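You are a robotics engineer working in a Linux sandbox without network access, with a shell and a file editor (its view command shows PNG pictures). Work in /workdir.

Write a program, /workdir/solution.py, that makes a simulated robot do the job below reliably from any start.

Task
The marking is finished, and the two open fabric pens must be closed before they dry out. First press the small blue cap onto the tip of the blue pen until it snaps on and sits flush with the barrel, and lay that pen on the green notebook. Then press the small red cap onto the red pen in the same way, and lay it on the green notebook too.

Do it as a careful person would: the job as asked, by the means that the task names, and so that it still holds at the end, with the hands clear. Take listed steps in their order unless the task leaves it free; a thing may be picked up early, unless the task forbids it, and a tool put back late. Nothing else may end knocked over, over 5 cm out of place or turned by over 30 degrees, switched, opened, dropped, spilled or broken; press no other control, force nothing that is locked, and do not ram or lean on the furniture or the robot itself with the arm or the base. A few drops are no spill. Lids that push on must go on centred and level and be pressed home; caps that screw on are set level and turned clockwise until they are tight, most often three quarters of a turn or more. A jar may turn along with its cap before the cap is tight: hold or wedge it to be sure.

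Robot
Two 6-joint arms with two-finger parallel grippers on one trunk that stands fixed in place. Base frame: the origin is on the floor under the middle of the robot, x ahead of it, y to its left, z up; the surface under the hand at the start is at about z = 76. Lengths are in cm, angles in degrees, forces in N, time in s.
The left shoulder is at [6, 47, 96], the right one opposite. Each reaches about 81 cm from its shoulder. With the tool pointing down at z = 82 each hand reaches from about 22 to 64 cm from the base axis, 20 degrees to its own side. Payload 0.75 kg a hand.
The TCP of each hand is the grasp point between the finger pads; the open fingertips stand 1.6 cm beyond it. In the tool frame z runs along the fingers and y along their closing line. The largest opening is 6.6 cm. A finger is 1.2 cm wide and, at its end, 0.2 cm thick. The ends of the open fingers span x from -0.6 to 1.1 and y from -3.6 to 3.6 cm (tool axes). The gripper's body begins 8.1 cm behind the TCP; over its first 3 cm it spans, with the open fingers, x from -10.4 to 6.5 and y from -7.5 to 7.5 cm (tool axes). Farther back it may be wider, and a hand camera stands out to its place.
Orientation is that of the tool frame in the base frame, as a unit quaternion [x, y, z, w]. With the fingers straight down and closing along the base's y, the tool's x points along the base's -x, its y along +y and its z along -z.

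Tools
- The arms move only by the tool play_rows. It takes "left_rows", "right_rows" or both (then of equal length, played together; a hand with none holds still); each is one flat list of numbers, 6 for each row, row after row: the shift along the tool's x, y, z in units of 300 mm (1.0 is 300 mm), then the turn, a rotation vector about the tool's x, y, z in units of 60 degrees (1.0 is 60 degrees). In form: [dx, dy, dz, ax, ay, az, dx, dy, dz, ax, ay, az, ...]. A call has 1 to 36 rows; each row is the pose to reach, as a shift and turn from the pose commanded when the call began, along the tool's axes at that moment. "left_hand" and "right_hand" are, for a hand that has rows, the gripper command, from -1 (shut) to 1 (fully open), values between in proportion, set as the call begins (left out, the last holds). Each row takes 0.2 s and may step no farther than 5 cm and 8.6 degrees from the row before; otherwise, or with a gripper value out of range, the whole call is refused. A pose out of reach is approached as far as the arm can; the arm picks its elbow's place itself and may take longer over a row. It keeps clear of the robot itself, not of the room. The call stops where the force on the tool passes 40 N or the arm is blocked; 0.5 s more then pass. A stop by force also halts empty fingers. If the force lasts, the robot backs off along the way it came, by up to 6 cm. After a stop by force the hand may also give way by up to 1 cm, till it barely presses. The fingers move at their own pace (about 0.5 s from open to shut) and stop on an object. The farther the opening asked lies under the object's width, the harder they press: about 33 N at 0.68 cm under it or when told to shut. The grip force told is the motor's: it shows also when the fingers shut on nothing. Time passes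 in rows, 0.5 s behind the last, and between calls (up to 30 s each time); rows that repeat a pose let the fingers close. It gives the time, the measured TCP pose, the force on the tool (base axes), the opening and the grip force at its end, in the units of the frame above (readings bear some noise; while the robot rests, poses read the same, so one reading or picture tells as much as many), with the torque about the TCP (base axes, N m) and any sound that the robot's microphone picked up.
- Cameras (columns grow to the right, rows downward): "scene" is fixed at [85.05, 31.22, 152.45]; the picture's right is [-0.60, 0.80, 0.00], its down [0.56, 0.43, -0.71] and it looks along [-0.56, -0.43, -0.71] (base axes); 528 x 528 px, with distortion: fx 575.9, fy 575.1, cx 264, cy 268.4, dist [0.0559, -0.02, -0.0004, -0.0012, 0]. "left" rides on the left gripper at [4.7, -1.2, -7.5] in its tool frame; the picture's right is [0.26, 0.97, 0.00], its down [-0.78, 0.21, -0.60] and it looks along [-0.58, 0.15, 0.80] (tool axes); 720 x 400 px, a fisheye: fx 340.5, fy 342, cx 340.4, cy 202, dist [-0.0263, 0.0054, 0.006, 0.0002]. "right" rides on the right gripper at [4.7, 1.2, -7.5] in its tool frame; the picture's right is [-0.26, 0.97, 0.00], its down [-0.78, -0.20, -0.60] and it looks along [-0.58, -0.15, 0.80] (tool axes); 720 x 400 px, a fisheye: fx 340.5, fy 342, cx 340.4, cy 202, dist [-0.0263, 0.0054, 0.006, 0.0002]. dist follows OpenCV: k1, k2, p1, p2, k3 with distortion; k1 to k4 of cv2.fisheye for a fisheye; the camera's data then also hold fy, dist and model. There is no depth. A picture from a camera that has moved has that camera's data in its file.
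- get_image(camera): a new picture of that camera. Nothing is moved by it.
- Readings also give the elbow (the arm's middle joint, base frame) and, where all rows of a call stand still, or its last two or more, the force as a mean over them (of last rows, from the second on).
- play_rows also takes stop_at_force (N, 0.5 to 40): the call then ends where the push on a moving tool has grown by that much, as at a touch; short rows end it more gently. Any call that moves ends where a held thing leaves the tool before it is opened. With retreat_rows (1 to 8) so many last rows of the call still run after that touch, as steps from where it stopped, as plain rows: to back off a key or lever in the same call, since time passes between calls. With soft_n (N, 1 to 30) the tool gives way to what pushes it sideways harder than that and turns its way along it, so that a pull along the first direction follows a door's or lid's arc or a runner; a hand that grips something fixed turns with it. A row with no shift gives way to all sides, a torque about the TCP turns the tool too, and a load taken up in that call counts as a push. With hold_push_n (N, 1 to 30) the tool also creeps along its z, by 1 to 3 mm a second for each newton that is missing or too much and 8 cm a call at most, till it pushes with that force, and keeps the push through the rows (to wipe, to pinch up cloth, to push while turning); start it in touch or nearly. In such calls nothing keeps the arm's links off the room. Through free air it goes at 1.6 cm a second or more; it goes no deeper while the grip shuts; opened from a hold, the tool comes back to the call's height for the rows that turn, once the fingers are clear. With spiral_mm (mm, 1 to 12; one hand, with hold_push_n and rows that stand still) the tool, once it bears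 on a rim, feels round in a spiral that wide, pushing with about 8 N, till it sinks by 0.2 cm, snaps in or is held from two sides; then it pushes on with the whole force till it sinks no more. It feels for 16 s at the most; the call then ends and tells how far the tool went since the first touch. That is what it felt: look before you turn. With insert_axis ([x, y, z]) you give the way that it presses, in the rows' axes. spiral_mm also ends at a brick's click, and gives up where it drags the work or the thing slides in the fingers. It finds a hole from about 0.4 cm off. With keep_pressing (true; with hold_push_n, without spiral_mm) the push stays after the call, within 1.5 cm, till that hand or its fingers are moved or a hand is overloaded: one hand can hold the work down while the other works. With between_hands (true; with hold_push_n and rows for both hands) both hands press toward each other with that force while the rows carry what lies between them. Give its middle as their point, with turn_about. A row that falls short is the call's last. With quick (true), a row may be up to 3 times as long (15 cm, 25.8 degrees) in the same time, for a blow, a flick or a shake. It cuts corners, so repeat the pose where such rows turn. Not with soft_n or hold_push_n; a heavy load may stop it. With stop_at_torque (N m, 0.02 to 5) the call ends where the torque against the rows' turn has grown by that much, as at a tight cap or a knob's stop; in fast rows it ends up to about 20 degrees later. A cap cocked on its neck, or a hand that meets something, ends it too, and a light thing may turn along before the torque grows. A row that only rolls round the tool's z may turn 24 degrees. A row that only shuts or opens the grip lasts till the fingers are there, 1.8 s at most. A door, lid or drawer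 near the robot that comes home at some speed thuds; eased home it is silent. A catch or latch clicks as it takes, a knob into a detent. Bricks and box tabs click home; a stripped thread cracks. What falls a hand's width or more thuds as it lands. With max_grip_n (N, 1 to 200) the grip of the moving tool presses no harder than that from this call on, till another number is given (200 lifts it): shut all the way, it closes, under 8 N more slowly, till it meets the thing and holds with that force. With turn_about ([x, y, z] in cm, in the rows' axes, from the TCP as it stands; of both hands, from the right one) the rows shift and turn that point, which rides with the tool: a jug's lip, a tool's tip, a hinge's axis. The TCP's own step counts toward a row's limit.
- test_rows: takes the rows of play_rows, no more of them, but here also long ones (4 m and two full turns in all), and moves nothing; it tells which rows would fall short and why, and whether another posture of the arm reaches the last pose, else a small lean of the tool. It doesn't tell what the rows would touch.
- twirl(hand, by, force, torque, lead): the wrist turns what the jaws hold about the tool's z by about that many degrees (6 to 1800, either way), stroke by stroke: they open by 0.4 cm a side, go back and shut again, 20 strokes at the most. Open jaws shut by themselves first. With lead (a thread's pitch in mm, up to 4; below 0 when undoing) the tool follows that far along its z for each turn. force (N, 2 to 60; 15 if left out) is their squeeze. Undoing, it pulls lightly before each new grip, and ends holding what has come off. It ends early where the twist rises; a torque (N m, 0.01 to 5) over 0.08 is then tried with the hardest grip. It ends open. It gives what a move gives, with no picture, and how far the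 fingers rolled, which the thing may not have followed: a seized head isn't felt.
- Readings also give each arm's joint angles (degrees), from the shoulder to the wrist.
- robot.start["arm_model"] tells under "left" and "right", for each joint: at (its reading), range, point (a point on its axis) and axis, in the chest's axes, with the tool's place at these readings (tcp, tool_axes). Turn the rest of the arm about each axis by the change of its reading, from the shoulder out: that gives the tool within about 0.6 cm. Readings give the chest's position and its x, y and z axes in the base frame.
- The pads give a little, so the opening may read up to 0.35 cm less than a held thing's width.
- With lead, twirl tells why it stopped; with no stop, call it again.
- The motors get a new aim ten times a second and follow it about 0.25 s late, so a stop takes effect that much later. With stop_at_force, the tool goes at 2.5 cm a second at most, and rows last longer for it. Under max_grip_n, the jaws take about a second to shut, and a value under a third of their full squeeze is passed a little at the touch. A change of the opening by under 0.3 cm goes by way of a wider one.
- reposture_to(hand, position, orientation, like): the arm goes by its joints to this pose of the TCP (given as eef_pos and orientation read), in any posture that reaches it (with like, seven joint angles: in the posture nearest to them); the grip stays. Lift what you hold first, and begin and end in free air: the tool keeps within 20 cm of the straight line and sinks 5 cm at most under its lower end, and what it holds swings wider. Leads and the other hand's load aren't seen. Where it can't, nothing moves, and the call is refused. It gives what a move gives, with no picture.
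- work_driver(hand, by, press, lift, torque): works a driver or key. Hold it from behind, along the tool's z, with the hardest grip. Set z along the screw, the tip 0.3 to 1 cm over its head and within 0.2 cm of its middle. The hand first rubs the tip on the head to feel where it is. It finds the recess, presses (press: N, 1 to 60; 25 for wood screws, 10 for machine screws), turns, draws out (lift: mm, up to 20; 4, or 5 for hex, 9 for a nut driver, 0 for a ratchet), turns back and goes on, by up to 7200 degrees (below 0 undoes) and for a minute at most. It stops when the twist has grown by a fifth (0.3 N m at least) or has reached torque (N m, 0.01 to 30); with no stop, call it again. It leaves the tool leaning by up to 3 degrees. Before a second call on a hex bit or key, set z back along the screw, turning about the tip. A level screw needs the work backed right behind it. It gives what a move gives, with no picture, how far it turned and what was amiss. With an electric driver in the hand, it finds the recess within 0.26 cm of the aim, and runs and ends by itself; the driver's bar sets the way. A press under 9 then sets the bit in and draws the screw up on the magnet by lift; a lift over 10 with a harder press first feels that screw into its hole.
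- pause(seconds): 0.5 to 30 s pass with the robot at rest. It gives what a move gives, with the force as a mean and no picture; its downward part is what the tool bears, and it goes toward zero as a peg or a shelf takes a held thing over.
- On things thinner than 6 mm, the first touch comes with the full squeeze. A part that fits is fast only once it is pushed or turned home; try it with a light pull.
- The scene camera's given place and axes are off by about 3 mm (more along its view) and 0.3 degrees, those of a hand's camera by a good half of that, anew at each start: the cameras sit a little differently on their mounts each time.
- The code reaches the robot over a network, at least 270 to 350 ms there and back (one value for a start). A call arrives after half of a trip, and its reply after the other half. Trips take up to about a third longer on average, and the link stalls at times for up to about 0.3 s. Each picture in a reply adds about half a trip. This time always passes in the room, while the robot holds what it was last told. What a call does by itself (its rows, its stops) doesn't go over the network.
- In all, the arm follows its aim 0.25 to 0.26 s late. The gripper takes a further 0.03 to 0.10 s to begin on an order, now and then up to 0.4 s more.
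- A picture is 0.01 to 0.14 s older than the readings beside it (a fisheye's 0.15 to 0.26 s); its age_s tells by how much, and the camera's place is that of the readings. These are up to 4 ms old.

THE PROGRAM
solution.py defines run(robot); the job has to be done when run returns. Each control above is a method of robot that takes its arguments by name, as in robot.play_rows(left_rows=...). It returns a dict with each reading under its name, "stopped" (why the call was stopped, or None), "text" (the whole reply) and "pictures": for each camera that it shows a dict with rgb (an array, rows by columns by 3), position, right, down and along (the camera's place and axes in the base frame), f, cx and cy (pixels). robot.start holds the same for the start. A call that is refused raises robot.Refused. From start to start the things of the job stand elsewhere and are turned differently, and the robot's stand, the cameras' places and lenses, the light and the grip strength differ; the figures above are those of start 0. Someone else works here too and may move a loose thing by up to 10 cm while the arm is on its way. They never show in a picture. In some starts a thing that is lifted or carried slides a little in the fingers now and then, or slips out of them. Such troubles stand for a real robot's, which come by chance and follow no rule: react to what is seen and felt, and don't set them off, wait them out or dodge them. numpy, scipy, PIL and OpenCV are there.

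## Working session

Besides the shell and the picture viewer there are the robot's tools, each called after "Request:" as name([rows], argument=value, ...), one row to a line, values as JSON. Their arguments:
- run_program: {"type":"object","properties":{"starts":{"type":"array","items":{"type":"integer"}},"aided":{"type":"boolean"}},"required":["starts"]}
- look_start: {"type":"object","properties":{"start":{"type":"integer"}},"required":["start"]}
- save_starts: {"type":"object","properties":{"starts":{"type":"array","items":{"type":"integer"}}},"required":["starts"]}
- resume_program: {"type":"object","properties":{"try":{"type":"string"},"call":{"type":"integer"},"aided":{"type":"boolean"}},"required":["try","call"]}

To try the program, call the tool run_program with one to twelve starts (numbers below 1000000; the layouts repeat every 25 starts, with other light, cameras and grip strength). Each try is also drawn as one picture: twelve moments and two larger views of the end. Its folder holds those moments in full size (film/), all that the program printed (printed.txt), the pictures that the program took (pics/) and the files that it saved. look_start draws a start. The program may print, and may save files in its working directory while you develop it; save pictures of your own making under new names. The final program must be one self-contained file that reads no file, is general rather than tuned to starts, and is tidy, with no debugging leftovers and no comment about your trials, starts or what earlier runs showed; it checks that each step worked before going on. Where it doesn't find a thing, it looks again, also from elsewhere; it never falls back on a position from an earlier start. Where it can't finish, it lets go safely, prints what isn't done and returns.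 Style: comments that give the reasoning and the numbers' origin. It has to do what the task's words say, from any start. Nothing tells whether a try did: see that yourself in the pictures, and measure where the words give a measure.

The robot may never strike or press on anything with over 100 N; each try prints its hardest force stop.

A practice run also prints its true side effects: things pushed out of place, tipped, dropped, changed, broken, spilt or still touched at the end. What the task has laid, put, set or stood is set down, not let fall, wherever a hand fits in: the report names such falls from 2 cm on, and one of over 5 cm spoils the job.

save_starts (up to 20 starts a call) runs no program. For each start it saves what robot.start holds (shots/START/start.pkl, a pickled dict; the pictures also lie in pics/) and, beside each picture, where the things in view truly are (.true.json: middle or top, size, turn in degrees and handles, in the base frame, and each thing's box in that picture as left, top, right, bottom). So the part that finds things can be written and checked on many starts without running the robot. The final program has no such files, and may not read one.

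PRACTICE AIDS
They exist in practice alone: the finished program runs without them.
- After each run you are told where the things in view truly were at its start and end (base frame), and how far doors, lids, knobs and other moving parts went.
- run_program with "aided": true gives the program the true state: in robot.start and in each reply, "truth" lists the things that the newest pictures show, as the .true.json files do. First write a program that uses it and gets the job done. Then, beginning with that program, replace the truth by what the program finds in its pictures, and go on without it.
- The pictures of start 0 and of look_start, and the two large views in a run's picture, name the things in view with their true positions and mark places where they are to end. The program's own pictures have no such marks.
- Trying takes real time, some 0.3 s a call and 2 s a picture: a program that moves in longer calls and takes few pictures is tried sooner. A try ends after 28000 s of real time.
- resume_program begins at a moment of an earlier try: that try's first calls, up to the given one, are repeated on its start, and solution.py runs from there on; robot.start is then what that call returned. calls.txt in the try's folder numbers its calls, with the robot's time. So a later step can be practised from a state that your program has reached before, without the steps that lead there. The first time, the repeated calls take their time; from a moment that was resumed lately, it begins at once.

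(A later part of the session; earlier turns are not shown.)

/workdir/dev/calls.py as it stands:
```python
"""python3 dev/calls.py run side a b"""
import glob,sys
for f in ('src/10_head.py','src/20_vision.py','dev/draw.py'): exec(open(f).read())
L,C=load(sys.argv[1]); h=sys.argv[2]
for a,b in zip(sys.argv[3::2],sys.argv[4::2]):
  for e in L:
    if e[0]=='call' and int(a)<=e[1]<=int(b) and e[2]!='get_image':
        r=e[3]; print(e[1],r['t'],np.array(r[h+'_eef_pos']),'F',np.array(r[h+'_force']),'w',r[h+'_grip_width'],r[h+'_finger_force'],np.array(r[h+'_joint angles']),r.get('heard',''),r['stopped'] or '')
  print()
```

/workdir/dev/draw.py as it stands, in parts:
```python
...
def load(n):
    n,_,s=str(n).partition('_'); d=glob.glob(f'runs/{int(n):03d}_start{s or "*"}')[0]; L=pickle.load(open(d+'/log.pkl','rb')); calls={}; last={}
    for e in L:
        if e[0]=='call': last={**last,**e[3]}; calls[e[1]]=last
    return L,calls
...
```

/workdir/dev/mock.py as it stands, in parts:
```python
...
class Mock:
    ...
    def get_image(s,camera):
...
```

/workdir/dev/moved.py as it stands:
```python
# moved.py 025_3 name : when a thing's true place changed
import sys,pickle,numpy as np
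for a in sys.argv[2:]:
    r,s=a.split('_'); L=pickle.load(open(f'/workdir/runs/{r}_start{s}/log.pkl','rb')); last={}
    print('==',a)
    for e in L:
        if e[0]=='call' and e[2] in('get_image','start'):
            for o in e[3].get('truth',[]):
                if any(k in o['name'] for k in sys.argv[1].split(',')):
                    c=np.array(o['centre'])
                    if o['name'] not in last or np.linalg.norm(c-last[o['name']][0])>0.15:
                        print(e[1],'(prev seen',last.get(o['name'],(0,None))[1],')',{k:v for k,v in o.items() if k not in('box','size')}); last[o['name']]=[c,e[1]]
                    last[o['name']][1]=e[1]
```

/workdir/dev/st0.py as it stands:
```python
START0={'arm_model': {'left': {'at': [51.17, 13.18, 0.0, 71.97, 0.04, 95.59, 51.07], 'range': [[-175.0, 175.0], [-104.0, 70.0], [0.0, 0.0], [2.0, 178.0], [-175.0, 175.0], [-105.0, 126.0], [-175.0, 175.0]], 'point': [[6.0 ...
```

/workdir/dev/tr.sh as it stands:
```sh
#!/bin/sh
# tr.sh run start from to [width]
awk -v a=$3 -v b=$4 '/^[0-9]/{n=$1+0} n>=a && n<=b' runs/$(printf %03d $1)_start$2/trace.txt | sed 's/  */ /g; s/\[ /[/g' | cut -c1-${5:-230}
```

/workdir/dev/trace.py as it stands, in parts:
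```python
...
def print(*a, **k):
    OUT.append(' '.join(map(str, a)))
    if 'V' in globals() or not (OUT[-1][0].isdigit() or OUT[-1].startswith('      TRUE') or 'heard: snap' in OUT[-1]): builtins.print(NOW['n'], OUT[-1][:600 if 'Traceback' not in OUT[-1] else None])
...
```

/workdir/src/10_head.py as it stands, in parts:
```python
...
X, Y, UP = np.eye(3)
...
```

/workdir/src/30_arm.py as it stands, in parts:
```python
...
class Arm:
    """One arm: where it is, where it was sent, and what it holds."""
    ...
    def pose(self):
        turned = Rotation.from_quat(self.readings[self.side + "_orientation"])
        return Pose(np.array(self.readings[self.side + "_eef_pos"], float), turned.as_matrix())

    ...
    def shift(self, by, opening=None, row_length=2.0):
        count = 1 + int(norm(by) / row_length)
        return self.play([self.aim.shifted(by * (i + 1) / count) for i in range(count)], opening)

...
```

View /workdir/runs/025_start3/film.png

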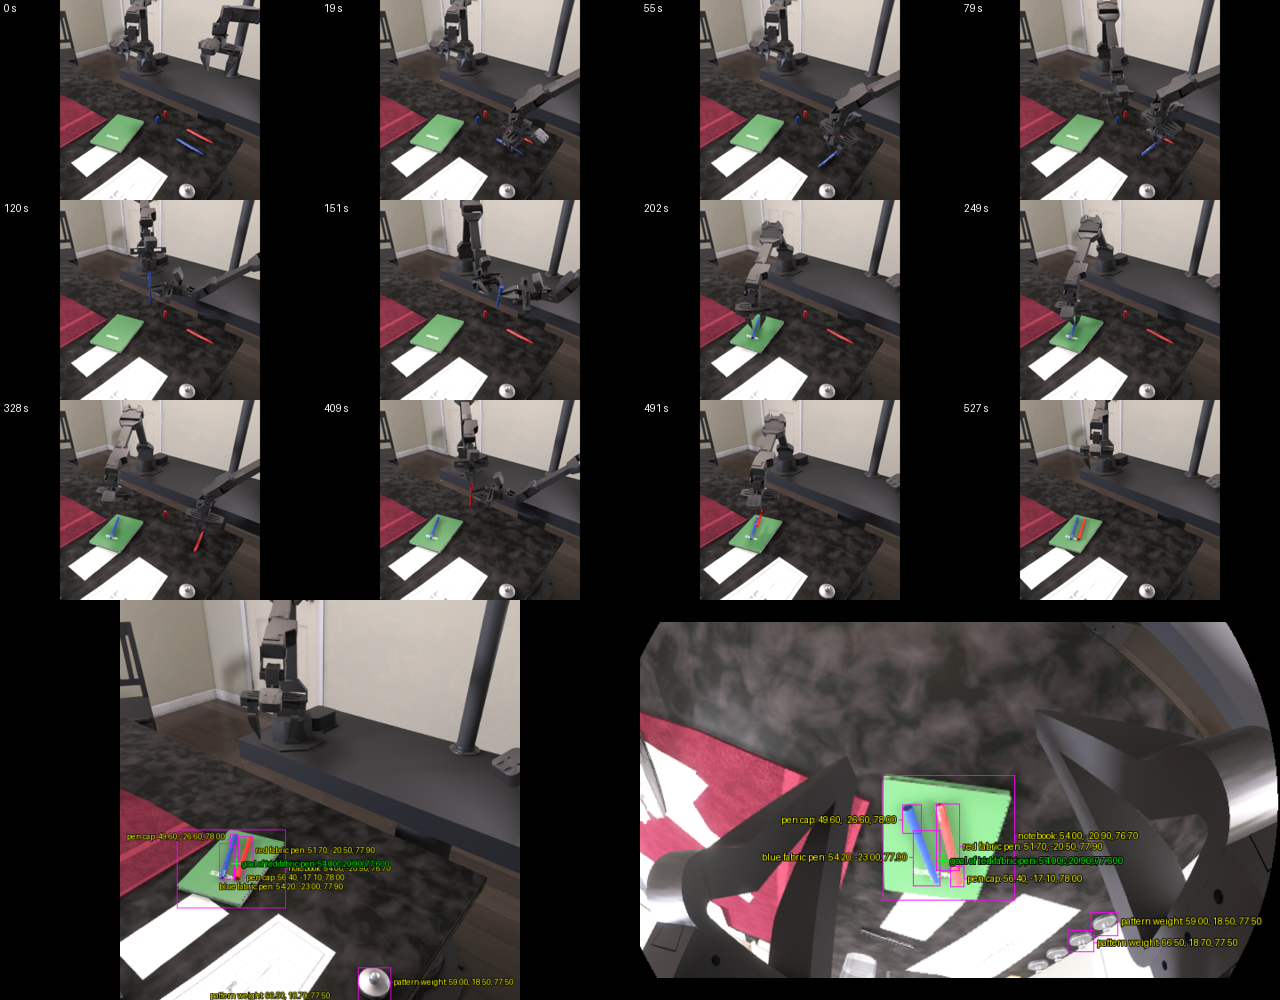

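```bash
cd /workdir && cat > dev/welt.py <<'EOF'
import sys,pickle,glob,numpy as np
np.set_printoptions(precision=1,suppress=True)
for d in sorted(sum((glob.glob('/workdir/runs/'+p) for p in sys.argv[1:]),[])):
    try: L=pickle.load(open(d+'/log.pkl','rb'))
    except Exception: continue
    out=[];last={}
    for e in L:
        if e[0]=='call' and e[2] in('get_image','start'):
            for o in e[3].get('truth',[]):
                k=o['name'][:4]
                if k in('pock','note'):
                    c=np.array(o['centre'])
                    if k not in last: last[k]=[c,e[1]]; out.append(f"{k}{c}{o.get('yaw','')}")
                    if np.linalg.norm(c-last[k][0])>0.15: out.append(f'{k} {last[k][1]}-{e[1]} {(c-last[k][0])[:2]}'); last[k][0]=c
                    last[k][1]=e[1]
    print(d.split('/')[-1],' | '.join(out))
EOF
python3 dev/welt.py '01[3-9]*' '02*'; python3 dev/calls.py 025_5 right 140 170;  python3 dev/calls.py 025_3 right 116 132 276 312
```

```text
013_start10 note[ 55.6 -20.6  76.7]98.0 | pock[ 72.  -17.   76.1]
013_start11 note[ 43.8 -18.8  76.6]21.0 | pock[72.  -7.  76.1]
013_start12 note[ 50.1 -18.   76.6]0.0 | pock[ 67.  -17.   76.1]
013_start13 note[ 48.5 -19.1  76.6]4.0 | pock[ 67.  -22.   76.1]
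013_start14 note[ 50.1 -14.4  76.7]94.0 | pock[ 67.  -12.   76.1]
013_start15 note[ 55.3 -20.8  76.7]-83.0 | pock[ 72.  -17.   76.1] | pock 172-190 [ 1.7 -0.1]
013_start16 note[ 51.4 -15.4  76.7]-77.0 | pock[ 67.  -12.   76.1]
013_start17 note[ 49.  -18.2  76.7]-90.0 | pock[ 67.  -12.   76.1] | pock 95-113 [1.4 0.7]
013_start5 note[ 63.6 -68.2  76.7]-128.0 | pock[ 74.2 -77.1  76.1] | pock 158-178 [ 2.3 -0.9]
013_start8 note[ 50.  -15.3  76.7]-92.0 | pock[ 67.  -12.   76.1] | pock 85-105 [2.6 2.1]
016_start10 note[ 55.6 -20.6  76.7]98.0 | pock[ 72.  -17.   76.1] | pock 76-94 [2.  0.9]
016_start14 note[ 50.1 -14.4  76.7]94.0 | pock[ 67.  -12.   76.1] | note 72-91 [-0.2 -0.1] | pock 72-91 [0.9 0.7] | pock 176-199 [1.5 0. ]
016_start16 note[ 51.4 -15.4  76.7]-77.0 | pock[ 67.  -12.   76.1] | pock 71-92 [1.7 1.5] | note 161-181 [-0.2 -0.1] | pock 161-181 [1.4 0.4]
016_start18 note[ 60.6 -19.4  76.7]-78.0 | pock[ 72.  -17.   76.1] | pock 72-91 [0.5 0.5] | note 164-185 [-0.2 -0.1] | pock 164-185 [ 1.5 -0.1]
016_start19 note[ 51.3 -13.9  76.7]82.0 | pock[ 67.  -12.   76.1] | pock 180-201 [1.7 0.4]
016_start20 note[ 40.5 -20.4  76.6]-178.0 | pock[ 67.  -12.   76.1]
016_start21 note[ 51.4 -20.8  76.7]99.0 | pock[ 67.  -17.   76.1] | pock 74-92 [1.7 0.8] | note 161-177 [0.2 0. ]
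016_start22 note[ 51.6 -24.2  76.7]76.0 | pock[ 67.  -22.   76.1]
016_start23 note[48.  -4.9 76.6]-3.0 | pock[67.  -7.  76.1]
016_start24 note[ 56.2 -22.1  76.7]86.0 | pock[ 72.  -17.   76.1]
018_start20 note[ 40.5 -20.4  76.6]-178.0 | pock[ 67.  -12.   76.1]
018_start22 note[ 51.6 -24.2  76.7]76.0 | pock[ 67.  -22.   76.1] | pock 274-293 [3.  0.3]
018_start24 note[ 56.2 -22.1  76.7]86.0 | pock[ 72.  -17.   76.1] | pock 114-133 [ 2.1 -0.2] | note 222-240 [-0.1 -0.2] | pock 222-240 [1.3 0.5]
018_start25 note[ 51.8 -14.4  76.7]76.0 | pock[ 67.  -12.   76.1] | note 77-95 [-0.1 -0.2] | pock 77-95 [0.3 0.1]
018_start26 note[48.3 -4.6 76.6]173.0 | pock[67.  -7.  76.1]
018_start27 note[ 52.5 -16.3  76.7]87.0 | pock[ 67.  -12.   76.1]
018_start28 note[ 53.4 -20.6  76.7]-74.0 | pock[ 67.  -17.   76.1] | note 193-213 [-0.2 -0.2] | pock 193-213 [ 1.2 -0.4]
018_start29 note[ 47.4 -10.8  76.6]-180.0 | pock[ 67.  -12.   76.1]
018_start30 note[ 63.6 -68.2  76.7]-128.0 | pock[ 74.3 -77.1  76.1] | note 105-126 [-0.2  0. ] | pock 105-126 [ 0.4 -0.1] | pock 228-247 [ 0.6 -0.8]
018_start5 note[ 63.6 -68.2  76.7]-128.0 | pock[ 74.2 -77.1  76.1] | pock 107-130 [ 0.9 -1.2] | pock 228-249 [ 1.  -0.4]
019_start10 note[ 55.6 -20.6  76.7]98.0 | pock[ 72.  -17.   76.1] | pock 179-200 [ 2.  -0.2]
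019_start22 note[ 51.6 -24.2  76.7]76.0 | pock[ 67.  -22.   76.1] | pock 84-104 [ 2.7 -1. ] | pock 180-200 [2.1 0.1]
019_start26 note[48.3 -4.6 76.6]173.0 | pock[67.  -7.  76.1]
019_start27 note[ 52.5 -16.3  76.7]87.0 | pock[ 67.  -12.   76.1] | pock 80-99 [ 0.8 -0.2]
019_start31 note[ 53.5 -19.6  76.7]-101.0 | pock[ 67.  -17.   76.1] | pock 84-104 [ 2.2 -0.6] | note 179-198 [-0.1 -0.2] | pock 179-198 [1.4 0.4]
019_start32 note[49.  -4.9 76.6]180.0 | pock[ 67.  -12.   76.1]
019_start33 note[ 50.  -15.3  76.7]-92.0 | pock[ 67.  -12.   76.1] | note 90-108 [0.  0.3] | pock 90-108 [2.3 2.1] | pock 191-211 [0.1 0.2]
019_start5 note[ 63.6 -68.2  76.7]-128.0 | pock[ 74.2 -77.1  76.1] | pock 111-133 [ 1.4 -0.4] | pock 246-263 [ 1.  -1.5]
020_start34 note[ 48.  -17.6  76.7]-95.0 | pock[ 67.  -12.   76.1]
020_start35 note[ 55.6 -20.6  76.7]98.0 | pock[ 72.  -17.   76.1]
020_start36 note[ 43.8 -18.8  76.6]21.0 | pock[72.  -7.  76.1]
020_start37 note[ 50.1 -18.   76.6]0.0 | pock[ 67.  -17.   76.1]
020_start38 note[ 48.5 -19.1  76.6]4.0 | pock[ 67.  -22.   76.1]
020_start39 note[ 50.1 -14.4  76.7]94.0 | pock[ 67.  -12.   76.1] | note 38-46 [ 0.2 -0.4] | pock 38-46 [ 2.1 -2.2] | note 46-49 [-0.2 -0.6]
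023_start1 note[48.3 -4.6 76.6]173.0 | pock[67.  -7.  76.1]
023_start12 note[ 50.1 -18.   76.6]0.0 | pock[ 67.  -17.   76.1]
023_start22 note[ 51.6 -24.2  76.7]76.0 | pock[ 67.  -22.   76.1] | pock 105-125 [ 1.7 -0.7] | pock 307-327 [2.3 0.3]
023_start34 note[ 48.  -17.6  76.7]-95.0 | pock[ 67.  -12.   76.1] | pock 115-136 [1.  0.2]
023_start35 note[ 55.6 -20.6  76.7]98.0 | pock[ 72.  -17.   76.1] | note 36-45 [-0.8  0.2] | pock 36-45 [-0.8  0.6] | pock 182-202 [1.3 0.9] | note 366-386 [-0.2 -0.1] | pock 366-386 [0.3 0. ]
023_start36 note[ 43.8 -18.8  76.6]21.0 | pock[72.  -7.  76.1]
023_start39 note[ 50.1 -14.4  76.7]94.0 | pock[ 67.  -12.   76.1] | note 106-127 [0.1 0.1] | pock 106-127 [2.4 0.9]
023_start5 note[ 63.6 -68.2  76.7]-128.0 | pock[ 74.2 -77.1  76.1] | note 280-301 [-0.2  0. ] | pock 280-301 [ 0.5 -0.1] | pock 804-823 [ 0.4 -0.7]
024_start40 
024_start41 
024_start42 
024_start43 
024_start44 
024_start45 
024_start46 
024_start47 
024_start48 
024_start49 
025_start0 note[ 51.8 -14.4  76.7]76.0 | pock[ 67.  -12.   76.1] | note 127-135 [0.  0.2] | pock 140-161 [0.2 0.1] | note 363-379 [0.1 0.2] | pock 363-379 [2.8 0.8]
025_start13 note[ 48.5 -19.1  76.6]4.0 | pock[ 67.  -22.   76.1] | note 110-118 [-0.2 -0.1]
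025_start20 note[ 40.5 -20.4  76.6]-178.0 | pock[ 67.  -12.   76.1] | note 258-266 [-0.2 -0.1]
025_start24 note[ 56.2 -22.1  76.7]86.0 | pock[ 72.  -17.   76.1] | pock 112-121 [3.6 0.5] | note 260-269 [0.1 0.1]
025_start3 note[ 53.4 -20.6  76.7]-74.0 | pock[ 67.  -17.   76.1] | note 118-130 [ 0.3 -0.2] | pock 118-130 [1.4 0.4] | note 278-286 [ 0.3 -0.1] | pock 278-286 [ 1.8 -0.1] | pock 290-312 [2.7 0.1]
025_start5 note[ 63.6 -68.2  76.7]-128.0 | pock[ 74.2 -77.1  76.1] | note 157-165 [0.5 0.3] | pock 157-165 [ 5.2 -1. ] | pock 169-194 [0.2 0. ] | note 344-352 [0.1 0.5] | note 356-382 [-0.3  0.1] | pock 356-382 [ 0.3 -0.3]
140 252.6 [ 35.75 -11.71  92.  ] F [-11.8 -12.7  -1.8] w 6.55 0.1 [49.9 23.9  0.  83.6 -0.2 72.6  0.2]  
142 254.8 [41.09 -5.44 92.13] F [-11.4 -13.2  -0.8] w 6.55 0.1 [49.9 30.5  0.  73.8 -0.3 61.4  0.2]  
144 258.3 [ 15.03 -14.78  91.35] F [ 3.7 13.2 -3. ] w 6.55 0.0 [ 74.6   2.8   0.  115.8  -0.6  62.3   0.2]  
146 260.7 [18.23 -2.52 91.9 ] F [ -3.3 -16.7  -2.1] w 6.55 0.0 [74.9 23.9  0.  83.9 -0.7 72.3  0.2]  
148 262.9 [20.3   5.33 91.77] F [ -3.  -16.8  -0.4] w 6.55 0.0 [74.9 30.4  0.  74.5 -0.6 60.8  0.2]  
150 267.2 [ 37.02 -35.35  91.4 ] F [13.5  5.3 -1.3] w 6.55 0.1 [ 20.5   2.3   0.  116.3   0.1  62.4   0.4]  
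152 269.6 [ 49.22 -31.09  92.07] F [-14.4  -5.9  -1.8] w 6.55 0.1 [20.2 23.7  0.  83.7  0.1 72.8  0.1]  
154 273.9 [ 58.71 -64.05  84.68] F [-18.    5.9   2.1] w 6.55 0.1 [-15.9  42.4   0.   66.5  -6.2  64.5  41.9]  
156 277.2 [ 61.94 -67.62  80.45] F [ 2.9 -0.5  4.7] w 2.95 0.1 [-16.6  49.1   0.   64.1 -14.   51.8  44.5]  
158 280.3 [ 61.99 -68.66  79.69] F [-1.7  0.3  4.3] w 2.95 0.1 [-17.5  50.7   0.   62.6 -14.   51.7  43.5]  
159 281.3 [ 62.07 -68.71  79.21] F [ 5.7 -1.   7.3] w 2.97 0.4 [-17.5  51.2   0.   62.7 -14.2  50.8  43.9]  
160 282.7 [ 62.15 -68.72  79.19] F [ 3.3 -0.2 10.1] w 2.97 1.4 [-17.5  51.2   0.   62.7 -14.3  50.6  43.9]  
161 284.1 [ 62.19 -68.75  79.17] F [-7.4  2.2 11.8] w 2.98 1.1 [-17.5  51.2   0.   62.8 -14.4  50.4  44. ]  
162 285.2 [ 62.18 -68.75  79.18] F [-12.8   4.2   5.3] w 2.96 0.5 [-17.5  51.2   0.   62.7 -14.5  50.4  44. ]  
163 287.0 [ 62.14 -68.89  79.18] F [-2.6  0.7  6.7] w 0.9 33.1 [-17.7  51.2   0.   62.7 -14.3  50.5  43.8]  
164 288.8 [ 61.28 -68.52  84.05] F [ 0.  -0.7 -8.1] w 0.9 33.4 [-17.7  47.    0.   60.3 -12.5  59.8  41. ]  
167 294.5 [ 60.73 -68.85  85.73] F [22.3 -7.7 -3.4] w 0.89 33.3 [-21.8  43.8   0.   62.6   0.2  58.9   1.1]  
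170 297.7 [ 60.77 -68.92  85.47] F [18.6 -6.6  0.3] w 0.89 32.9 [-21.9  43.7   0.   63.4   0.2  57.5   1. ]  

116 201.7 [ 54.42 -21.01  81.42] F [4.  2.5 4.7] w 3.01 0.0 [ 28.1  48.5   0.   61.    0.2  69.8 160.5]  
117 204.0 [ 54.11 -21.69  80.65] F [-6.1 -2.7  4.2] w 3.01 0.1 [ 27.7  48.1   0.   63.4   0.2  68.1 159.9]  
119 207.2 [ 54.71 -21.8   80.79] F [6.2 3.7 5.6] w 3.01 0.1 [ 27.3  48.7   0.   61.8   0.3  68.6 160.1]  
120 209.4 [ 54.52 -22.12  80.18] F [-9.5 -3.6  4.8] w 3.01 0.2 [ 27.1  49.    0.   62.7   0.2  68.1 159.9]  
121 211.6 [ 54.74 -21.91  80.71] F [-0.6  0.7  5.6] w 3.01 0.1 [ 27.2  48.9   0.   61.7   0.2  68.8 160. ]  
122 212.7 [ 54.86 -21.87  79.89] F [2.7 2.  6.3] w 3.01 0.0 [ 27.1  49.8   0.   61.7   0.2  67.8 160. ]  
123 214.1 [ 54.86 -21.88  79.66] F [5.8 2.6 4.6] w 3.01 0.0 [ 27.1  49.9   0.   61.8   0.2  67.4 160. ]  
124 215.5 [ 54.88 -21.92  79.33] F [5.7 2.9 5.7] w 3.01 0.2 [ 27.1  50.2   0.   61.9   0.2  67.  160. ]  
125 216.9 [ 54.89 -21.87  79.13] F [3.9 1.9 7.7] w 3.01 0.2 [ 27.1  50.4   0.   62.    0.2  66.6 159.9]  
126 218.3 [ 54.9  -21.87  79.11] F [-1.4 -0.8 12.6] w 3.01 0.8 [ 27.1  50.4   0.   62.    0.2  66.6 159.9]  
127 219.3 [ 54.9  -21.88  79.11] F [6.1 3.8 4.7] w 3.01 0.5 [ 27.1  50.4   0.   62.    0.2  66.6 159.9]  
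128 221.2 [ 54.72 -21.93  79.1 ] F [-7.5 -2.8  3.2] w 0.88 33.7 [ 27.1  50.4   0.   62.    0.3  67.1 159.9]  
129 223.1 [ 54.09 -22.32  84.51] F [-3.1 -1.  -8.9] w 0.88 32.8 [ 27.1  46.8   0.   58.1   0.3  77.6 159.9]  
132 232.0 [ 52.54 -24.04  85.72] F [24.2 12.8 -2.5] w 0.88 32.8 [26.1 40.1  0.  68.2  0.4 73.1 22.7]  

277 474.7 [ 50.68 -18.91  80.87] F [0.9 1.6 6. ] w 3.01 0.1 [32.1 44.4  0.  70.1  0.3 64.9 -1.6]  
279 477.7 [ 50.73 -19.2   79.81] F [-1.  -0.7  5.9] w 3.01 0.1 [31.8 45.4  0.  70.4  0.3 63.8 -2.4]  
280 478.7 [ 50.82 -19.17  79.1 ] F [1.  0.5 6.7] w 3.01 0.1 [31.7 46.1  0.  70.4  0.3 63.  -2.4]  
281 480.1 [ 50.85 -19.14  79.09] F [-3.2 -3.9  8.7] w 3.01 0.0 [31.7 46.1  0.  70.5  0.3 62.8 -2.5]  
282 481.6 [ 50.91 -19.09  79.07] F [-3.1 -1.  13.6] w 3.01 0.1 [31.7 46.1  0.  70.5  0.4 62.6 -2.7]  
283 482.6 [ 50.93 -19.05  79.07] F [2.2 1.  7.6] w 3.01 0.6 [31.7 46.1  0.  70.5  0.5 62.5 -2.7]  
284 484.4 [ 50.92 -19.12  79.09] F [5.4 5.  6.3] w 0.91 33.3 [31.8 46.1  0.  70.5  0.1 62.5 -2.1]  
285 486.2 [ 50.16 -19.63  84.27] F [-3.2 -0.8 -9.3] w 0.88 32.5 [31.8 41.9  0.  67.8  0.  72.5 -2.2]  
288 489.8 [ 51.   -20.44  86.65] F [-8.8 -5.5 -5.8] w 0.88 32.8 [30.5 41.7  0.  63.4  0.1 78.1 -0.9]  
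291 492.5 [ 51.35 -20.25  86.66] F [11.6  7.2  1.7] w 0.88 32.8 [30.5 41.7  0.  63.4  0.1 77.  -0.8]  
292 494.7 [ 51.52 -20.4   82.74] F [-0.1 -0.2  5. ] w 0.88 33.4 [30.3 43.8  0.  67.3  0.1 69.9 -0.8]  
293 495.7 [ 51.58 -20.35  82.04] F [4.5 4.  5.3] w 0.88 32.8 [30.3 44.6  0.  67.3  0.1 69.1 -0.8]  
294 497.1 [ 51.53 -20.43  81.65] F [4.7 3.1 4.6] w 0.88 33.2 [30.3 44.7  0.  67.9  0.1 68.4 -0.8]  
295 498.5 [ 51.55 -20.43  81.32] F [4.8 3.2 5.9] w 0.88 32.9 [30.3 45.   0.  68.   0.1 68.  -0.8]  
296 499.9 [ 51.46 -20.46  80.85] F [-5.  -2.6  5.1] w 0.88 33.0 [30.2 45.5  0.  68.   0.1 67.8 -0.8]  
297 501.3 [ 51.48 -20.47  80.52] F [-4.  -2.2  4.6] w 0.88 32.6 [30.2 45.8  0.  68.   0.1 67.5 -0.8]  
298 502.7 [ 51.45 -20.47  80.25] F [4.4 2.1 5.2] w 0.88 32.8 [30.2 45.9  0.  68.5  0.  66.8 -0.8]  
299 504.1 [ 51.38 -20.53  79.9 ] F [-6.2 -4.1  3.6] w 0.88 32.8 [30.3 46.2  0.  68.5  0.  66.6 -0.8]  
300 505.6 [ 51.38 -20.49  79.59] F [-5.6 -3.8  4.2] w 0.88 32.5 [30.3 46.6  0.  68.5  0.  66.3 -0.8]  
301 507.0 [ 51.43 -20.48  79.32] F [-3.3 -1.2  4.4] w 0.88 32.8 [30.3 46.9  0.  68.5  0.  65.9 -0.8]  
302 508.4 [ 51.54 -20.43  79.23] F [6.  3.3 6.1] w 0.88 33.5 [30.3 47.   0.  68.6  0.  65.4 -0.8]  
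303 509.9 [ 51.52 -20.43  79.03] F [1.5 1.2 7.6] w 0.91 32.6 [30.2 47.1  0.  68.6  0.  65.2 -0.8]  
304 511.3 [ 51.54 -20.43  79.01] F [ 5.1  4.1 13. ] w 0.91 32.9 [30.2 47.1  0.  68.7  0.  65.1 -0.8]  
305 512.3 [ 51.54 -20.43  79.01] F [0.8 1.4 6.1] w 0.91 33.0 [30.2 47.1  0.  68.7  0.  65.1 -0.8]  
306 513.3 [ 51.28 -20.61  79.08] F [ 0.1 -0.1 -1.5] w 0.88 33.3 [30.2 47.1  0.  68.7  0.  66.1 -0.8]  
307 514.3 [ 51.14 -20.68  79.1 ] F [-1.8  0.7 -3.2] w 0.88 33.2 [30.2 47.1  0.  68.7  0.  66.6 -0.8]  
308 515.3 [ 51.03 -20.76  79.11] F [-4.4 -3.3 -3.8] w 0.88 32.4 [30.2 47.   0.  68.6  0.  67.  -0.8]  
309 516.9 [ 50.94 -20.74  79.19] F [-10.4  -5.9  -4.1] w 1.68 0.1 [30.2 47.   0.  68.6  0.2 67.4 -0.9]  
310 518.5 [ 50.87 -20.82  84.13] F [-2.7 -1.2 -9.1] w 2.97 0.2 [30.2 43.3  0.  65.6  0.2 74.9 -0.9]  
311 520.0 [ 47.88 -22.59  83.67] F [19.8 12.6 -4.1] w 6.58 0.2 [30.2 35.3  0.  81.2  0.2 65.2 -0.9]  
```

```bash
cd /workdir && cat > dev/touch.py <<'EOF'
# heights of the lowest fingertip (as read) at each touch, less the surface's
import sys,pickle,glob,re,numpy as np
from scipy.spatial.transform import Rotation
np.set_printoptions(precision=1,suppress=True)
A=[]
for d in sorted(sum((glob.glob('/workdir/runs/'+p) for p in sys.argv[1:]),[])):
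    try: L=pickle.load(open(d+'/log.pkl','rb')); T=open(d+'/trace.txt').read()
    except Exception: continue
    C={e[1]:e[3] for e in L if e[0]=='call'}; out=[]
    for m in re.finditer(r'^(\d+) \d+s lower (\w+) .*?-> True',T,re.M):
        r=C[int(m[1])]; h=m[2]; p=np.array(r[h+'_eef_pos']); R=Rotation.from_quat(r[h+'_orientation']).as_matrix(); w=r[h+'_grip_width']/2
        z=min((p+R@[x,y,1.6])[2] for x in(-.1,.8) for y in(-w-.2,w+.2))
        book=z>76.85; e=z-(77.4 if book else 76); reach=np.hypot(p[0]-6,abs(p[1]-(47 if h=='left' else -47)))
        out.append(f"{h[0]}{'B' if book else 'T'}{e:+.2f}@{reach:.0f}/{np.degrees(np.arccos(-R[2,2])):.0f}"); A.append((book,e))
    print(d.split('/')[-1],' '.join(sorted(out)))
A=np.array(A)
for b in(0,1): e=A[A[:,0]==b,1]; print(b,len(e),round(e.mean(),2),round(e.std(),2),round(e.min(),2),round(e.max(),2))
EOF
python3 dev/touch.py '01[3-9]*' '02*'
```

```text
013_start10 lT+0.11@54/2 lT+0.14@54/1
013_start11 lT-0.03@42/1 lT-0.03@49/1 rB-0.38@46/21 rB-0.39@50/21
013_start12 lT-0.24@46/1 lT-0.27@51/1 rB-0.04@50/20 rB-0.04@54/20
013_start13 lT-0.04@55/1 lT-0.05@50/1 rB+0.33@49/20 rB-0.08@52/20
013_start14 lT-0.10@47/1 lT-0.11@41/1 rB+0.05@54/21 rB+0.11@52/21 rT-0.02@51/2
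013_start15 lT+0.01@48/1 lT+0.03@54/1 rB+0.01@55/21 rB+0.14@53/21
013_start16 lT+0.43@42/1 lT-0.02@42/1 lT-0.02@47/1 rB-0.03@52/21
013_start17 lT+0.11@47/1 lT+0.12@41/1 rB+0.10@49/21 rB+0.21@51/21
013_start5 rB-0.02@60/19 rB-0.04@59/22 rT+0.01@70/46 rT+0.02@71/47 rT+0.05@72/49 rT+0.32@71/48 rT-0.00@62/26
013_start8 lT+0.02@41/1 lT+0.03@47/1 rB+0.15@53/21 rB+0.38@55/21
016_start10 lT+0.12@48/1 lT+0.13@54/1 rB-0.32@56/21 rB-0.33@55/21
016_start14 lT-0.11@47/1 lT-0.15@42/1 rB-0.11@54/21 rB-0.12@52/21
016_start16 lT-0.00@47/1 lT-0.01@41/1 rB-0.08@54/21 rB-0.11@53/21
016_start18 lT-0.11@55/1 lT-0.14@49/1 rB+0.11@58/20 rB+0.11@60/20
016_start19 lT+0.07@33/1 lT+0.10@48/1 rB+0.01@57/20 rB-0.06@54/21
016_start20 lT+0.02@52/0 lT+0.03@41/1 rB-0.34@41/21 rB-0.36@45/21
016_start21 lT+0.14@45/1 lT+0.14@50/1 rB-0.04@51/21 rB-0.04@52/21
016_start22 rT-0.04@53/6 rT-0.06@53/1
016_start23 lT+0.01@41/1 lT-0.00@38/1 rB+0.19@60/21 rB+0.20@57/22
016_start24 lT+0.00@56/35 lT+0.16@54/1
018_start20 lT+0.04@47/1 lT+0.06@41/1 rB-0.36@41/21 rB-0.37@45/21
018_start22 lT+0.05@42/2 lT+0.10@42/1 lT+0.13@41/0 lT+0.14@54/1 rB+0.01@52/21 rB+0.36@40/0 rB-0.05@49/21
018_start24 lT+0.17@49/1 rB+0.24@53/20 rB+0.26@56/20 rT-0.16@70/45
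018_start25 lT+0.05@42/1 lT+0.08@48/1 rB+0.12@57/20 rB+0.15@54/20
018_start26 lT+0.02@37/1 lT+0.02@38/1 lT+0.02@38/1 lT+0.02@44/1 lT-0.01@40/2 rB-0.06@58/22
018_start27 lT-0.05@42/0 lT-0.07@47/1 rB-0.02@54/21 rB-0.05@56/20
018_start28 lT-0.11@45/0 lT-0.13@53/0 rB+0.07@53/21 rB+0.10@51/21
018_start29 lT-0.03@47/0 lT-0.05@41/0 rT+0.74@56/21 rT+0.78@53/20
018_start30 rB+0.01@59/19 rB+0.03@60/19 rT-0.02@62/25 rT-0.05@67/45
018_start5 rB+0.02@60/26 rB-0.02@59/19 rT-0.03@67/45 rT-0.04@63/30
019_start10 lT+0.14@48/0 lT+0.14@54/0 rB-0.33@55/21 rB-0.35@56/20
019_start22 lT+0.13@49/1 lT+0.14@54/1 rB-0.03@52/21 rB-0.06@49/20
019_start26 lT+0.02@44/1 lT-0.01@36/2 rB-0.00@57/21 rB-0.00@60/21
019_start27 lT-0.06@47/1 lT-0.07@42/1 rB-0.04@53/21 rB-0.05@56/20
019_start31 lT+0.02@45/1 lT+0.04@51/1 rB-0.04@53/20 rB-0.04@55/20
019_start32 lT+0.03@41/0 lT+0.06@47/0 rB-0.15@60/23 rB-0.20@57/21
019_start33 lT+0.03@41/1 lT+0.05@47/0 rB+0.16@52/21 rB+0.18@55/21
019_start5 rB-0.00@61/19 rB-0.01@59/19 rT-0.00@67/45 rT-0.01@63/30
020_start34 lT+0.02@43/1 lT+0.02@44/1 lT+0.03@43/1 lT+0.03@47/1 lT+0.04@46/1 lT+0.05@44/0 lT+0.05@45/0 lT+0.05@46/0 lT+0.05@47/1 lT+0.06@43/0 lT+0.06@45/0 lT+0.06@45/0 lT+0.06@46/0 lT+0.06@47/1 lT+0.07@43/0 lT+0.07@47/0 lT+0.07@47/1 lT+0.46@47/35 rT-0.12@63/21
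020_start35 lT+0.09@52/0 lT+0.09@54/0 lT+0.10@52/1 lT+0.10@53/0 lT+0.10@54/0 lT+0.11@51/0 lT+0.11@53/1 lT+0.14@52/1 rT-0.21@56/5 rT-0.21@56/5 rT-0.23@56/5
020_start36 lT+0.01@49/1 lT+0.05@48/9 lT+0.14@49/9 lT-0.02@48/1 lT-0.03@48/1 lT-0.04@48/1 rB-0.54@62/23 rT+0.49@61/26 rT+0.50@62/26 rT+0.58@62/27 rT-0.01@61/26
020_start37 lT-0.21@46/1 lT-0.23@51/1 rB-0.03@51/21 rB-0.05@54/21 rT+0.00@50/1 rT+0.02@42/1 rT+0.03@42/1 rT+0.05@42/1
020_start38 lT-0.05@50/1 lT-0.07@55/1 rB-0.06@53/20 rB-0.08@49/20 rT+0.06@36/1 rT+0.07@37/1 rT+0.07@38/1 rT+0.08@36/1 rT+0.08@37/1 rT+0.09@36/1
020_start39 lT-0.09@47/1 lT-0.10@45/1 lT-0.10@46/1 lT-0.11@47/1 lT-0.12@46/1 lT-0.12@46/1 lT-0.13@45/1 lT-0.14@46/2 rB-0.05@60/21
023_start1 lT+0.01@43/1 lT+0.01@44/1 lT+0.02@38/1 lT+0.03@44/0 rB+0.01@60/21 rB-0.03@57/21 rT+0.12@54/16 rT+0.14@54/16 rT-0.02@54/1 rT-0.04@53/1 rT-0.04@54/1 rT-0.04@54/1 rT-0.04@54/2 rT-0.06@53/0
023_start12 lT-0.22@51/1 lT-0.24@51/1 lT-0.25@46/1 lT-0.27@51/2 rB-0.03@50/23 rB-0.05@54/20 rT+0.00@45/2 rT+0.01@43/1 rT+0.01@44/2 rT-0.01@44/1
023_start22 lT+0.14@54/0 lT+0.28@58/10 rB-0.02@52/21 rB-0.07@50/16 rT-0.02@43/1 rT-0.04@43/2 rT-0.05@43/1 rT-0.06@42/1
023_start34 lT+0.07@41/1 lT+0.07@47/1 rB+0.02@48/21 rB+0.02@51/21 rT-0.03@47/1 rT-0.06@55/1
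023_start35 lT+0.12@48/1 lT+0.12@54/0 rB-0.33@53/21 rB-0.34@55/21 rB-0.38@49/1 rT-0.10@46/1 rT-0.11@46/1 rT-0.12@45/1 rT-0.13@46/0 rT-0.13@46/1 rT-0.13@46/1
023_start36 lT-0.01@48/0 lT-0.01@48/0 lT-0.01@48/1 lT-0.02@47/0 lT-0.02@49/1 lT-0.03@42/1 lT-0.04@48/1 lT-0.04@48/1 rB-0.34@50/21 rB-0.35@46/21 rT+0.00@56/10 rT+0.00@58/15 rT+0.00@58/16 rT+0.01@55/1 rT+0.01@56/5 rT+0.01@57/10 rT+0.02@58/15 rT+0.03@56/10 rT+0.03@57/15 rT+0.07@56/6 rT+0.14@57/10 rT-0.02@58/25 rT-0.03@55/1 rT-0.14@58/25
023_start39 lT-0.12@41/0 lT-0.12@47/1 rB-0.12@53/21 rB-0.15@55/21 rT-0.09@50/1 rT-0.16@49/1
023_start5 rB-0.01@61/19 rB-0.02@59/19 rT+0.00@45/1 rT+0.00@49/1 rT+0.01@47/0 rT+0.01@49/0 rT+0.01@50/1 rT+0.02@49/5 rT+0.02@50/1 rT+0.04@67/34 rT+0.11@46/1 rT-0.00@46/1 rT-0.00@46/1 rT-0.00@67/35 rT-0.01@67/45 rT-0.02@63/35 rT-0.03@63/30 rT-0.04@63/30
024_start40 lT+0.01@48/0 lT+0.03@54/0 rB+0.02@54/21 rB-0.00@55/21
024_start41 lT-0.02@41/1 lT-0.03@47/1 rB-0.05@55/21 rB-0.09@53/21
024_start42 lT+0.11@41/1 lT+0.12@47/1 rB+0.11@50/21 rB+0.13@52/21
024_start43 lT-0.16@46/1 lT-0.16@47/1 lT-0.17@49/1 rB+0.09@59/21 rB+0.12@58/21 rB-0.17@51/21 rT+0.37@64/40
024_start44 lT+0.07@42/1 lT+0.10@48/1 rB-0.04@56/21 rB-0.05@54/21
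024_start45 lT+0.06@47/1 lT+0.07@41/1 rB-0.27@31/21 rB-0.29@35/21
024_start46 lT+0.14@45/1 lT+0.14@51/1 rB-0.04@51/21 rB-0.07@50/21
024_start47 lT+0.12@49/1 lT+0.14@54/1 rB-0.03@53/21 rB-0.06@51/21
024_start48 lT-0.01@44/0 lT-0.03@38/1 rB+0.27@61/21 rB+0.29@57/21
024_start49 lT+0.16@54/1 lT+0.18@48/1 rB+0.23@54/21 rB+0.27@56/21
025_start0 lT+0.06@40/1 lT+0.08@42/1 rB+0.03@57/6 rB+0.15@58/17 rB+0.16@57/17 rB-0.11@53/2 rT-0.07@65/45
025_start13 lT-0.03@54/1 lT-0.03@55/1 lT-0.05@50/1 lT-0.06@43/1 rB-0.04@49/1 rB-0.04@49/2 rB-0.04@52/1 rB-0.06@52/3
025_start20 lT+0.04@41/1 lT+0.05@47/0 lT+0.05@47/1 lT+0.07@42/1 rB-0.17@44/1 rB-0.22@41/1 rB-0.23@42/1 rB-0.25@46/1
025_start24 lT+0.14@55/5 lT+0.15@49/0 lT+0.18@54/0 lT+0.19@49/0 rB-0.06@56/5 rB-0.10@56/5 rB-0.17@54/1 rB-0.19@56/1
025_start3 lT-0.07@52/1 lT-0.10@47/1 lT-0.10@51/1 lT-0.11@46/1 rB+0.01@53/1 rB+0.04@52/2 rB+0.04@53/1 rB+0.11@55/1
025_start5 rB-0.01@60/20 rB-0.04@59/17 rB-0.05@61/20 rB-0.06@60/18 rT+0.00@61/20 rT-0.00@67/40 rT-0.02@62/25 rT-0.03@67/45
0 275 0.02 0.13 -0.27 0.78
1 135 -0.04 0.17 -0.54 0.38
```

```bash
cd /workdir && python3 dev/moved.py "blue fab" 025_0 025_3 025_20 025_5 025_13 025_24 | awk '/==/ || /7[67]\.[0-9]\], .yaw/' | cut -c1-150; cat dev/exp.sh dev/e8.py; dev/tr.sh 19 22 80 106 150
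```

```text
== 025_0
0 (prev seen None ) {'name': 'blue fabric pen', 'centre': [41.3, 13.7, 76.5], 'yaw': -3.0, 'tilt': 90, 'foot_top_z': [75.8, 77.2]}
5 (prev seen 3 ) {'name': 'blue fabric pen', 'centre': [46.8, 6.7, 76.5], 'yaw': -6.0, 'tilt': 90, 'foot_top_z': [75.8, 77.2]}
122 (prev seen 118 ) {'name': 'blue fabric pen', 'centre': [50.3, -18.6, 77.9], 'yaw': -128.0, 'tilt': 89, 'foot_top_z': [77.2, 78.7]}
161 (prev seen 140 ) {'name': 'blue fabric pen', 'centre': [52.5, -16.6, 77.9], 'yaw': 85.0, 'tilt': 90, 'foot_top_z': [77.2, 78.7]}
== 025_3
0 (prev seen None ) {'name': 'blue fabric pen', 'centre': [41.3, 8.7, 76.5], 'yaw': -3.0, 'tilt': 90, 'foot_top_z': [75.8, 77.2]}
24 (prev seen 18 ) {'name': 'blue fabric pen', 'centre': [45.9, 11.9, 76.5], 'yaw': 82.0, 'tilt': 90, 'foot_top_z': [76.0, 77.0]}
112 (prev seen 108 ) {'name': 'blue fabric pen', 'centre': [52.8, -23.2, 77.9], 'yaw': 128.0, 'tilt': 89, 'foot_top_z': [77.1, 78.7]}
157 (prev seen 135 ) {'name': 'blue fabric pen', 'centre': [53.9, -23.1, 77.9], 'yaw': -54.0, 'tilt': 90, 'foot_top_z': [77.2, 78.7]}
286 (prev seen 278 ) {'name': 'blue fabric pen', 'centre': [54.2, -23.0, 77.9], 'yaw': -51.0, 'tilt': 90, 'foot_top_z': [77.2, 78.7]}
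== 025_20
0 (prev seen None ) {'name': 'blue fabric pen', 'centre': [41.3, 13.7, 76.5], 'yaw': -3.0, 'tilt': 90, 'foot_top_z': [75.8, 77.2]}
24 (prev seen 20 ) {'name': 'blue fabric pen', 'centre': [40.1, 14.0, 76.5], 'yaw': -33.0, 'tilt': 90, 'foot_top_z': [75.8, 77.2]}
109 (prev seen 105 ) {'name': 'blue fabric pen', 'centre': [42.3, -20.5, 77.9], 'yaw': 18.0, 'tilt': 90, 'foot_top_z': [77.2, 78.6]}
150 (prev seen 128 ) {'name': 'blue fabric pen', 'centre': [41.3, -21.0, 77.9], 'yaw': -161.0, 'tilt': 90, 'foot_top_z': [77.2, 78.6]}
== 025_5
0 (prev seen None ) {'name': 'blue fabric pen', 'centre': [74.2, -40.7, 76.5], 'yaw': -48.0, 'tilt': 90, 'foot_top_z': [75.8, 77.2]}
20 (prev seen 16 ) {'name': 'blue fabric pen', 'centre': [74.6, -43.7, 76.5], 'yaw': 110.0, 'tilt': 90, 'foot_top_z': [75.8, 77.2]}
134 (prev seen 130 ) {'name': 'blue fabric pen', 'centre': [62.4, -68.7, 77.9], 'yaw': 36.0, 'tilt': 89, 'foot_top_z': [77.1, 78.8]}
194 (prev seen 169 ) {'name': 'blue fabric pen', 'centre': [60.3, -69.1, 77.9], 'yaw': 67.0, 'tilt': 89, 'foot_top_z': [77.2, 78.7]}
352 (prev seen 344 ) {'name': 'blue fabric pen', 'centre': [60.7, -68.4, 77.9], 'yaw': 64.0, 'tilt': 89, 'foot_top_z': [77.2, 78.6]}
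382 (prev seen 356 ) {'name': 'blue fabric pen', 'centre': [60.4, -68.2, 77.9], 'yaw': 64.0, 'tilt': 89, 'foot_top_z': [77.2, 78.6]}
== 025_13
0 (prev seen None ) {'name': 'blue fabric pen', 'centre': [41.3, 3.7, 76.5], 'yaw': -3.0, 'tilt': 90, 'foot_top_z': [75.8, 77.2]}
22 (prev seen 18 ) {'name': 'blue fabric pen', 'centre': [39.9, 4.3, 76.5], 'yaw': -33.0, 'tilt': 90, 'foot_top_z': [75.8, 77.2]}
106 (prev seen 102 ) {'name': 'blue fabric pen', 'centre': [50.3, -19.8, 77.9], 'yaw': -157.0, 'tilt': 89, 'foot_top_z': [77.1, 78.6]}
145 (prev seen 122 ) {'name': 'blue fabric pen', 'centre': [50.9, -21.4, 77.9], 'yaw': -159.0, 'tilt': 89, 'foot_top_z': [77.1, 78.6]}
== 025_24
0 (prev seen None ) {'name': 'blue fabric pen', 'centre': [46.3, 8.7, 76.5], 'yaw': -3.0, 'tilt': 90, 'foot_top_z': [75.8, 77.2]}
22 (prev seen 16 ) {'name': 'blue fabric pen', 'centre': [47.4, 6.9, 76.5], 'yaw': 71.0, 'tilt': 90, 'foot_top_z': [76.0, 77.0]}
108 (prev seen 104 ) {'name': 'blue fabric pen', 'centre': [55.0, -20.5, 77.9], 'yaw': -116.0, 'tilt': 89, 'foot_top_z': [77.1, 78.8]}
147 (prev seen 125 ) {'name': 'blue fabric pen', 'centre': [53.7, -23.9, 77.9], 'yaw': -116.0, 'tilt': 90, 'foot_top_z': [77.1, 78.7]}
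#!/bin/sh
# exp.sh file "settings": experiment program for resume_program
cd /workdir && cat src/10_head.py src/20_vision.py src/30_arm.py src/40_job.py dev/st0.py > solution.py && echo "" >> solution.py && echo "$2" >> solution.py && cat $1 >> solution.py
np.set_printoptions(precision=2, suppress=True)
class Wrap:
    def __init__(s, r): s.r=r; s.start=dict(r.start); s.start.update(r.pause(seconds=0.5)); s.start['arm_model']=START0['arm_model']
    def __getattr__(s, n): return getattr(s.r, n)
def run(robot):
    robot=Wrap(robot); rd=dict(robot.start); robot.start['right_joint angles']=[37.1, 13.7, 0.0, 86.8, 0.0, 80.2, 36.9]
    T=Arm(robot,rd,'right'); T.other=Arm(robot,rd,'left'); print(rd['right_joint angles'],T.pose.p)
    T.rise(106); print(rd['right_joint angles'],T.pose.p)
    print(T.wrist(T.pose,-170)); T.travel(T.home); print(rd['text'])
    T.travel(T.home.shifted(3*X)); print(rd['right_joint angles'],T.pose.p)
80 131s hand_over left [-1.70, 20] -> None 
 TRUE [('blue fa', [35.2, -1.1, 94.9], -61.0, 19), ('pen cap', [36.8, -0.2, 100.3], -73.0, 19)]
81 131s held_match view81 capped[-1.32 0. 1.13][-0.94 0. 0.34] -> [capped[-1.45 -0.07 1.23][-0.94 0. 0.33] a1.00 f0.93 c91.8, False] gain 0.7
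81 131s laying_pose right -> P[50.31 -20.61 78.56]z[0.3 -0.17 -0.94]x[-0.82 0.46 -0.34] 
 TRUE [('blue fa', [51.1, -21.1, 86.7], -120.0, 90), ('pen cap', [56.2, -24.0, 86.7], -120.0, 90), ('pen cap', [84.5, -28.5, 76.6], -8.0, 89)]
83 137s held_match view83 capped[-1.32 0. 1.13][-0.94 0. 0.34] -> [capped[-1.32 -0.12 1.34][-0.94 -0.01 0.35] a1.00 f0.89 c55.1, False] gain 1.2
 TRUE [('blue fa', [51.2, -21.1, 86.7], -120.0, 90)]
84 137s laying_pose right -> P[50.31 -20.61 78.56]z[0.3 -0.17 -0.94]x[-0.82 0.46 -0.34] 
86 142s settle right P[50.31 -20.61 81.06]z[0.3 -0.17 -0.94]x[-0.82 0.46 -0.34] -> None at [50.29 -20.35 81.46] lead [0.05 -0.15 -0.6 ]
95 154s lower right -> True at [50.57 -20.28 79.15] lead [0.05 -0.15 -0.6 ]
102 163s set_down right P[50.31 -20.61 78.56]z[0.3 -0.17 -0.94]x[-0.82 0.46 -0.34] -> None 
 TRUE [('blue fa', [50.9, -21.6, 77.9], -120.0, 89), ('noteboo', [51.6, -24.2, 76.7], 77.0, 0), ('pen cap', [55.9, -24.5, 78.0], -120.0, 89)]
104 165s resting_rods view104 blue capped [52.01 -21.06 78.56] 14 -> [capped[51.17 -21.97 77.23][0.88 -0.48 0.02]] 
104 165s lies_on_book right -> True 
```

```bash
cd /workdir && cat > dev/e9.py <<'EOF'
np.set_printoptions(precision=2, suppress=True)
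class Wrap:
    def __init__(s, r): s.r=r; s.start=dict(r.start); s.start.update(r.pause(seconds=0.5)); s.start['arm_model']=START0['arm_model']
    def __getattr__(s, n): return getattr(s.r, n)
def run(robot):
    robot=Wrap(robot); rd=dict(robot.start)
    T=Arm(robot,rd,'right'); T.other=Arm(robot,rd,'left')
    def show(tag):
        t=robot.get_image(camera='scene')['truth']
        print(tag,T.pose.p,rd['right_force'][2],[(o['name'][:4],o['centre']) for o in t if o['name'][:4] in('pock','note','blue')])
    while T.pose.p[2]>79.75: T.shift(-0.3*UP,row_length=0.12)
    for i in range(14):
        T.shift(-0.1*UP); show(i)
    for i in range(3):
        robot.pause(seconds=2); show('wait')
    for i in range(8):
        T.shift(0.4*UP); show('up')
EOF
dev/exp.sh dev/e9.py ""
```

```text
(no output)
```

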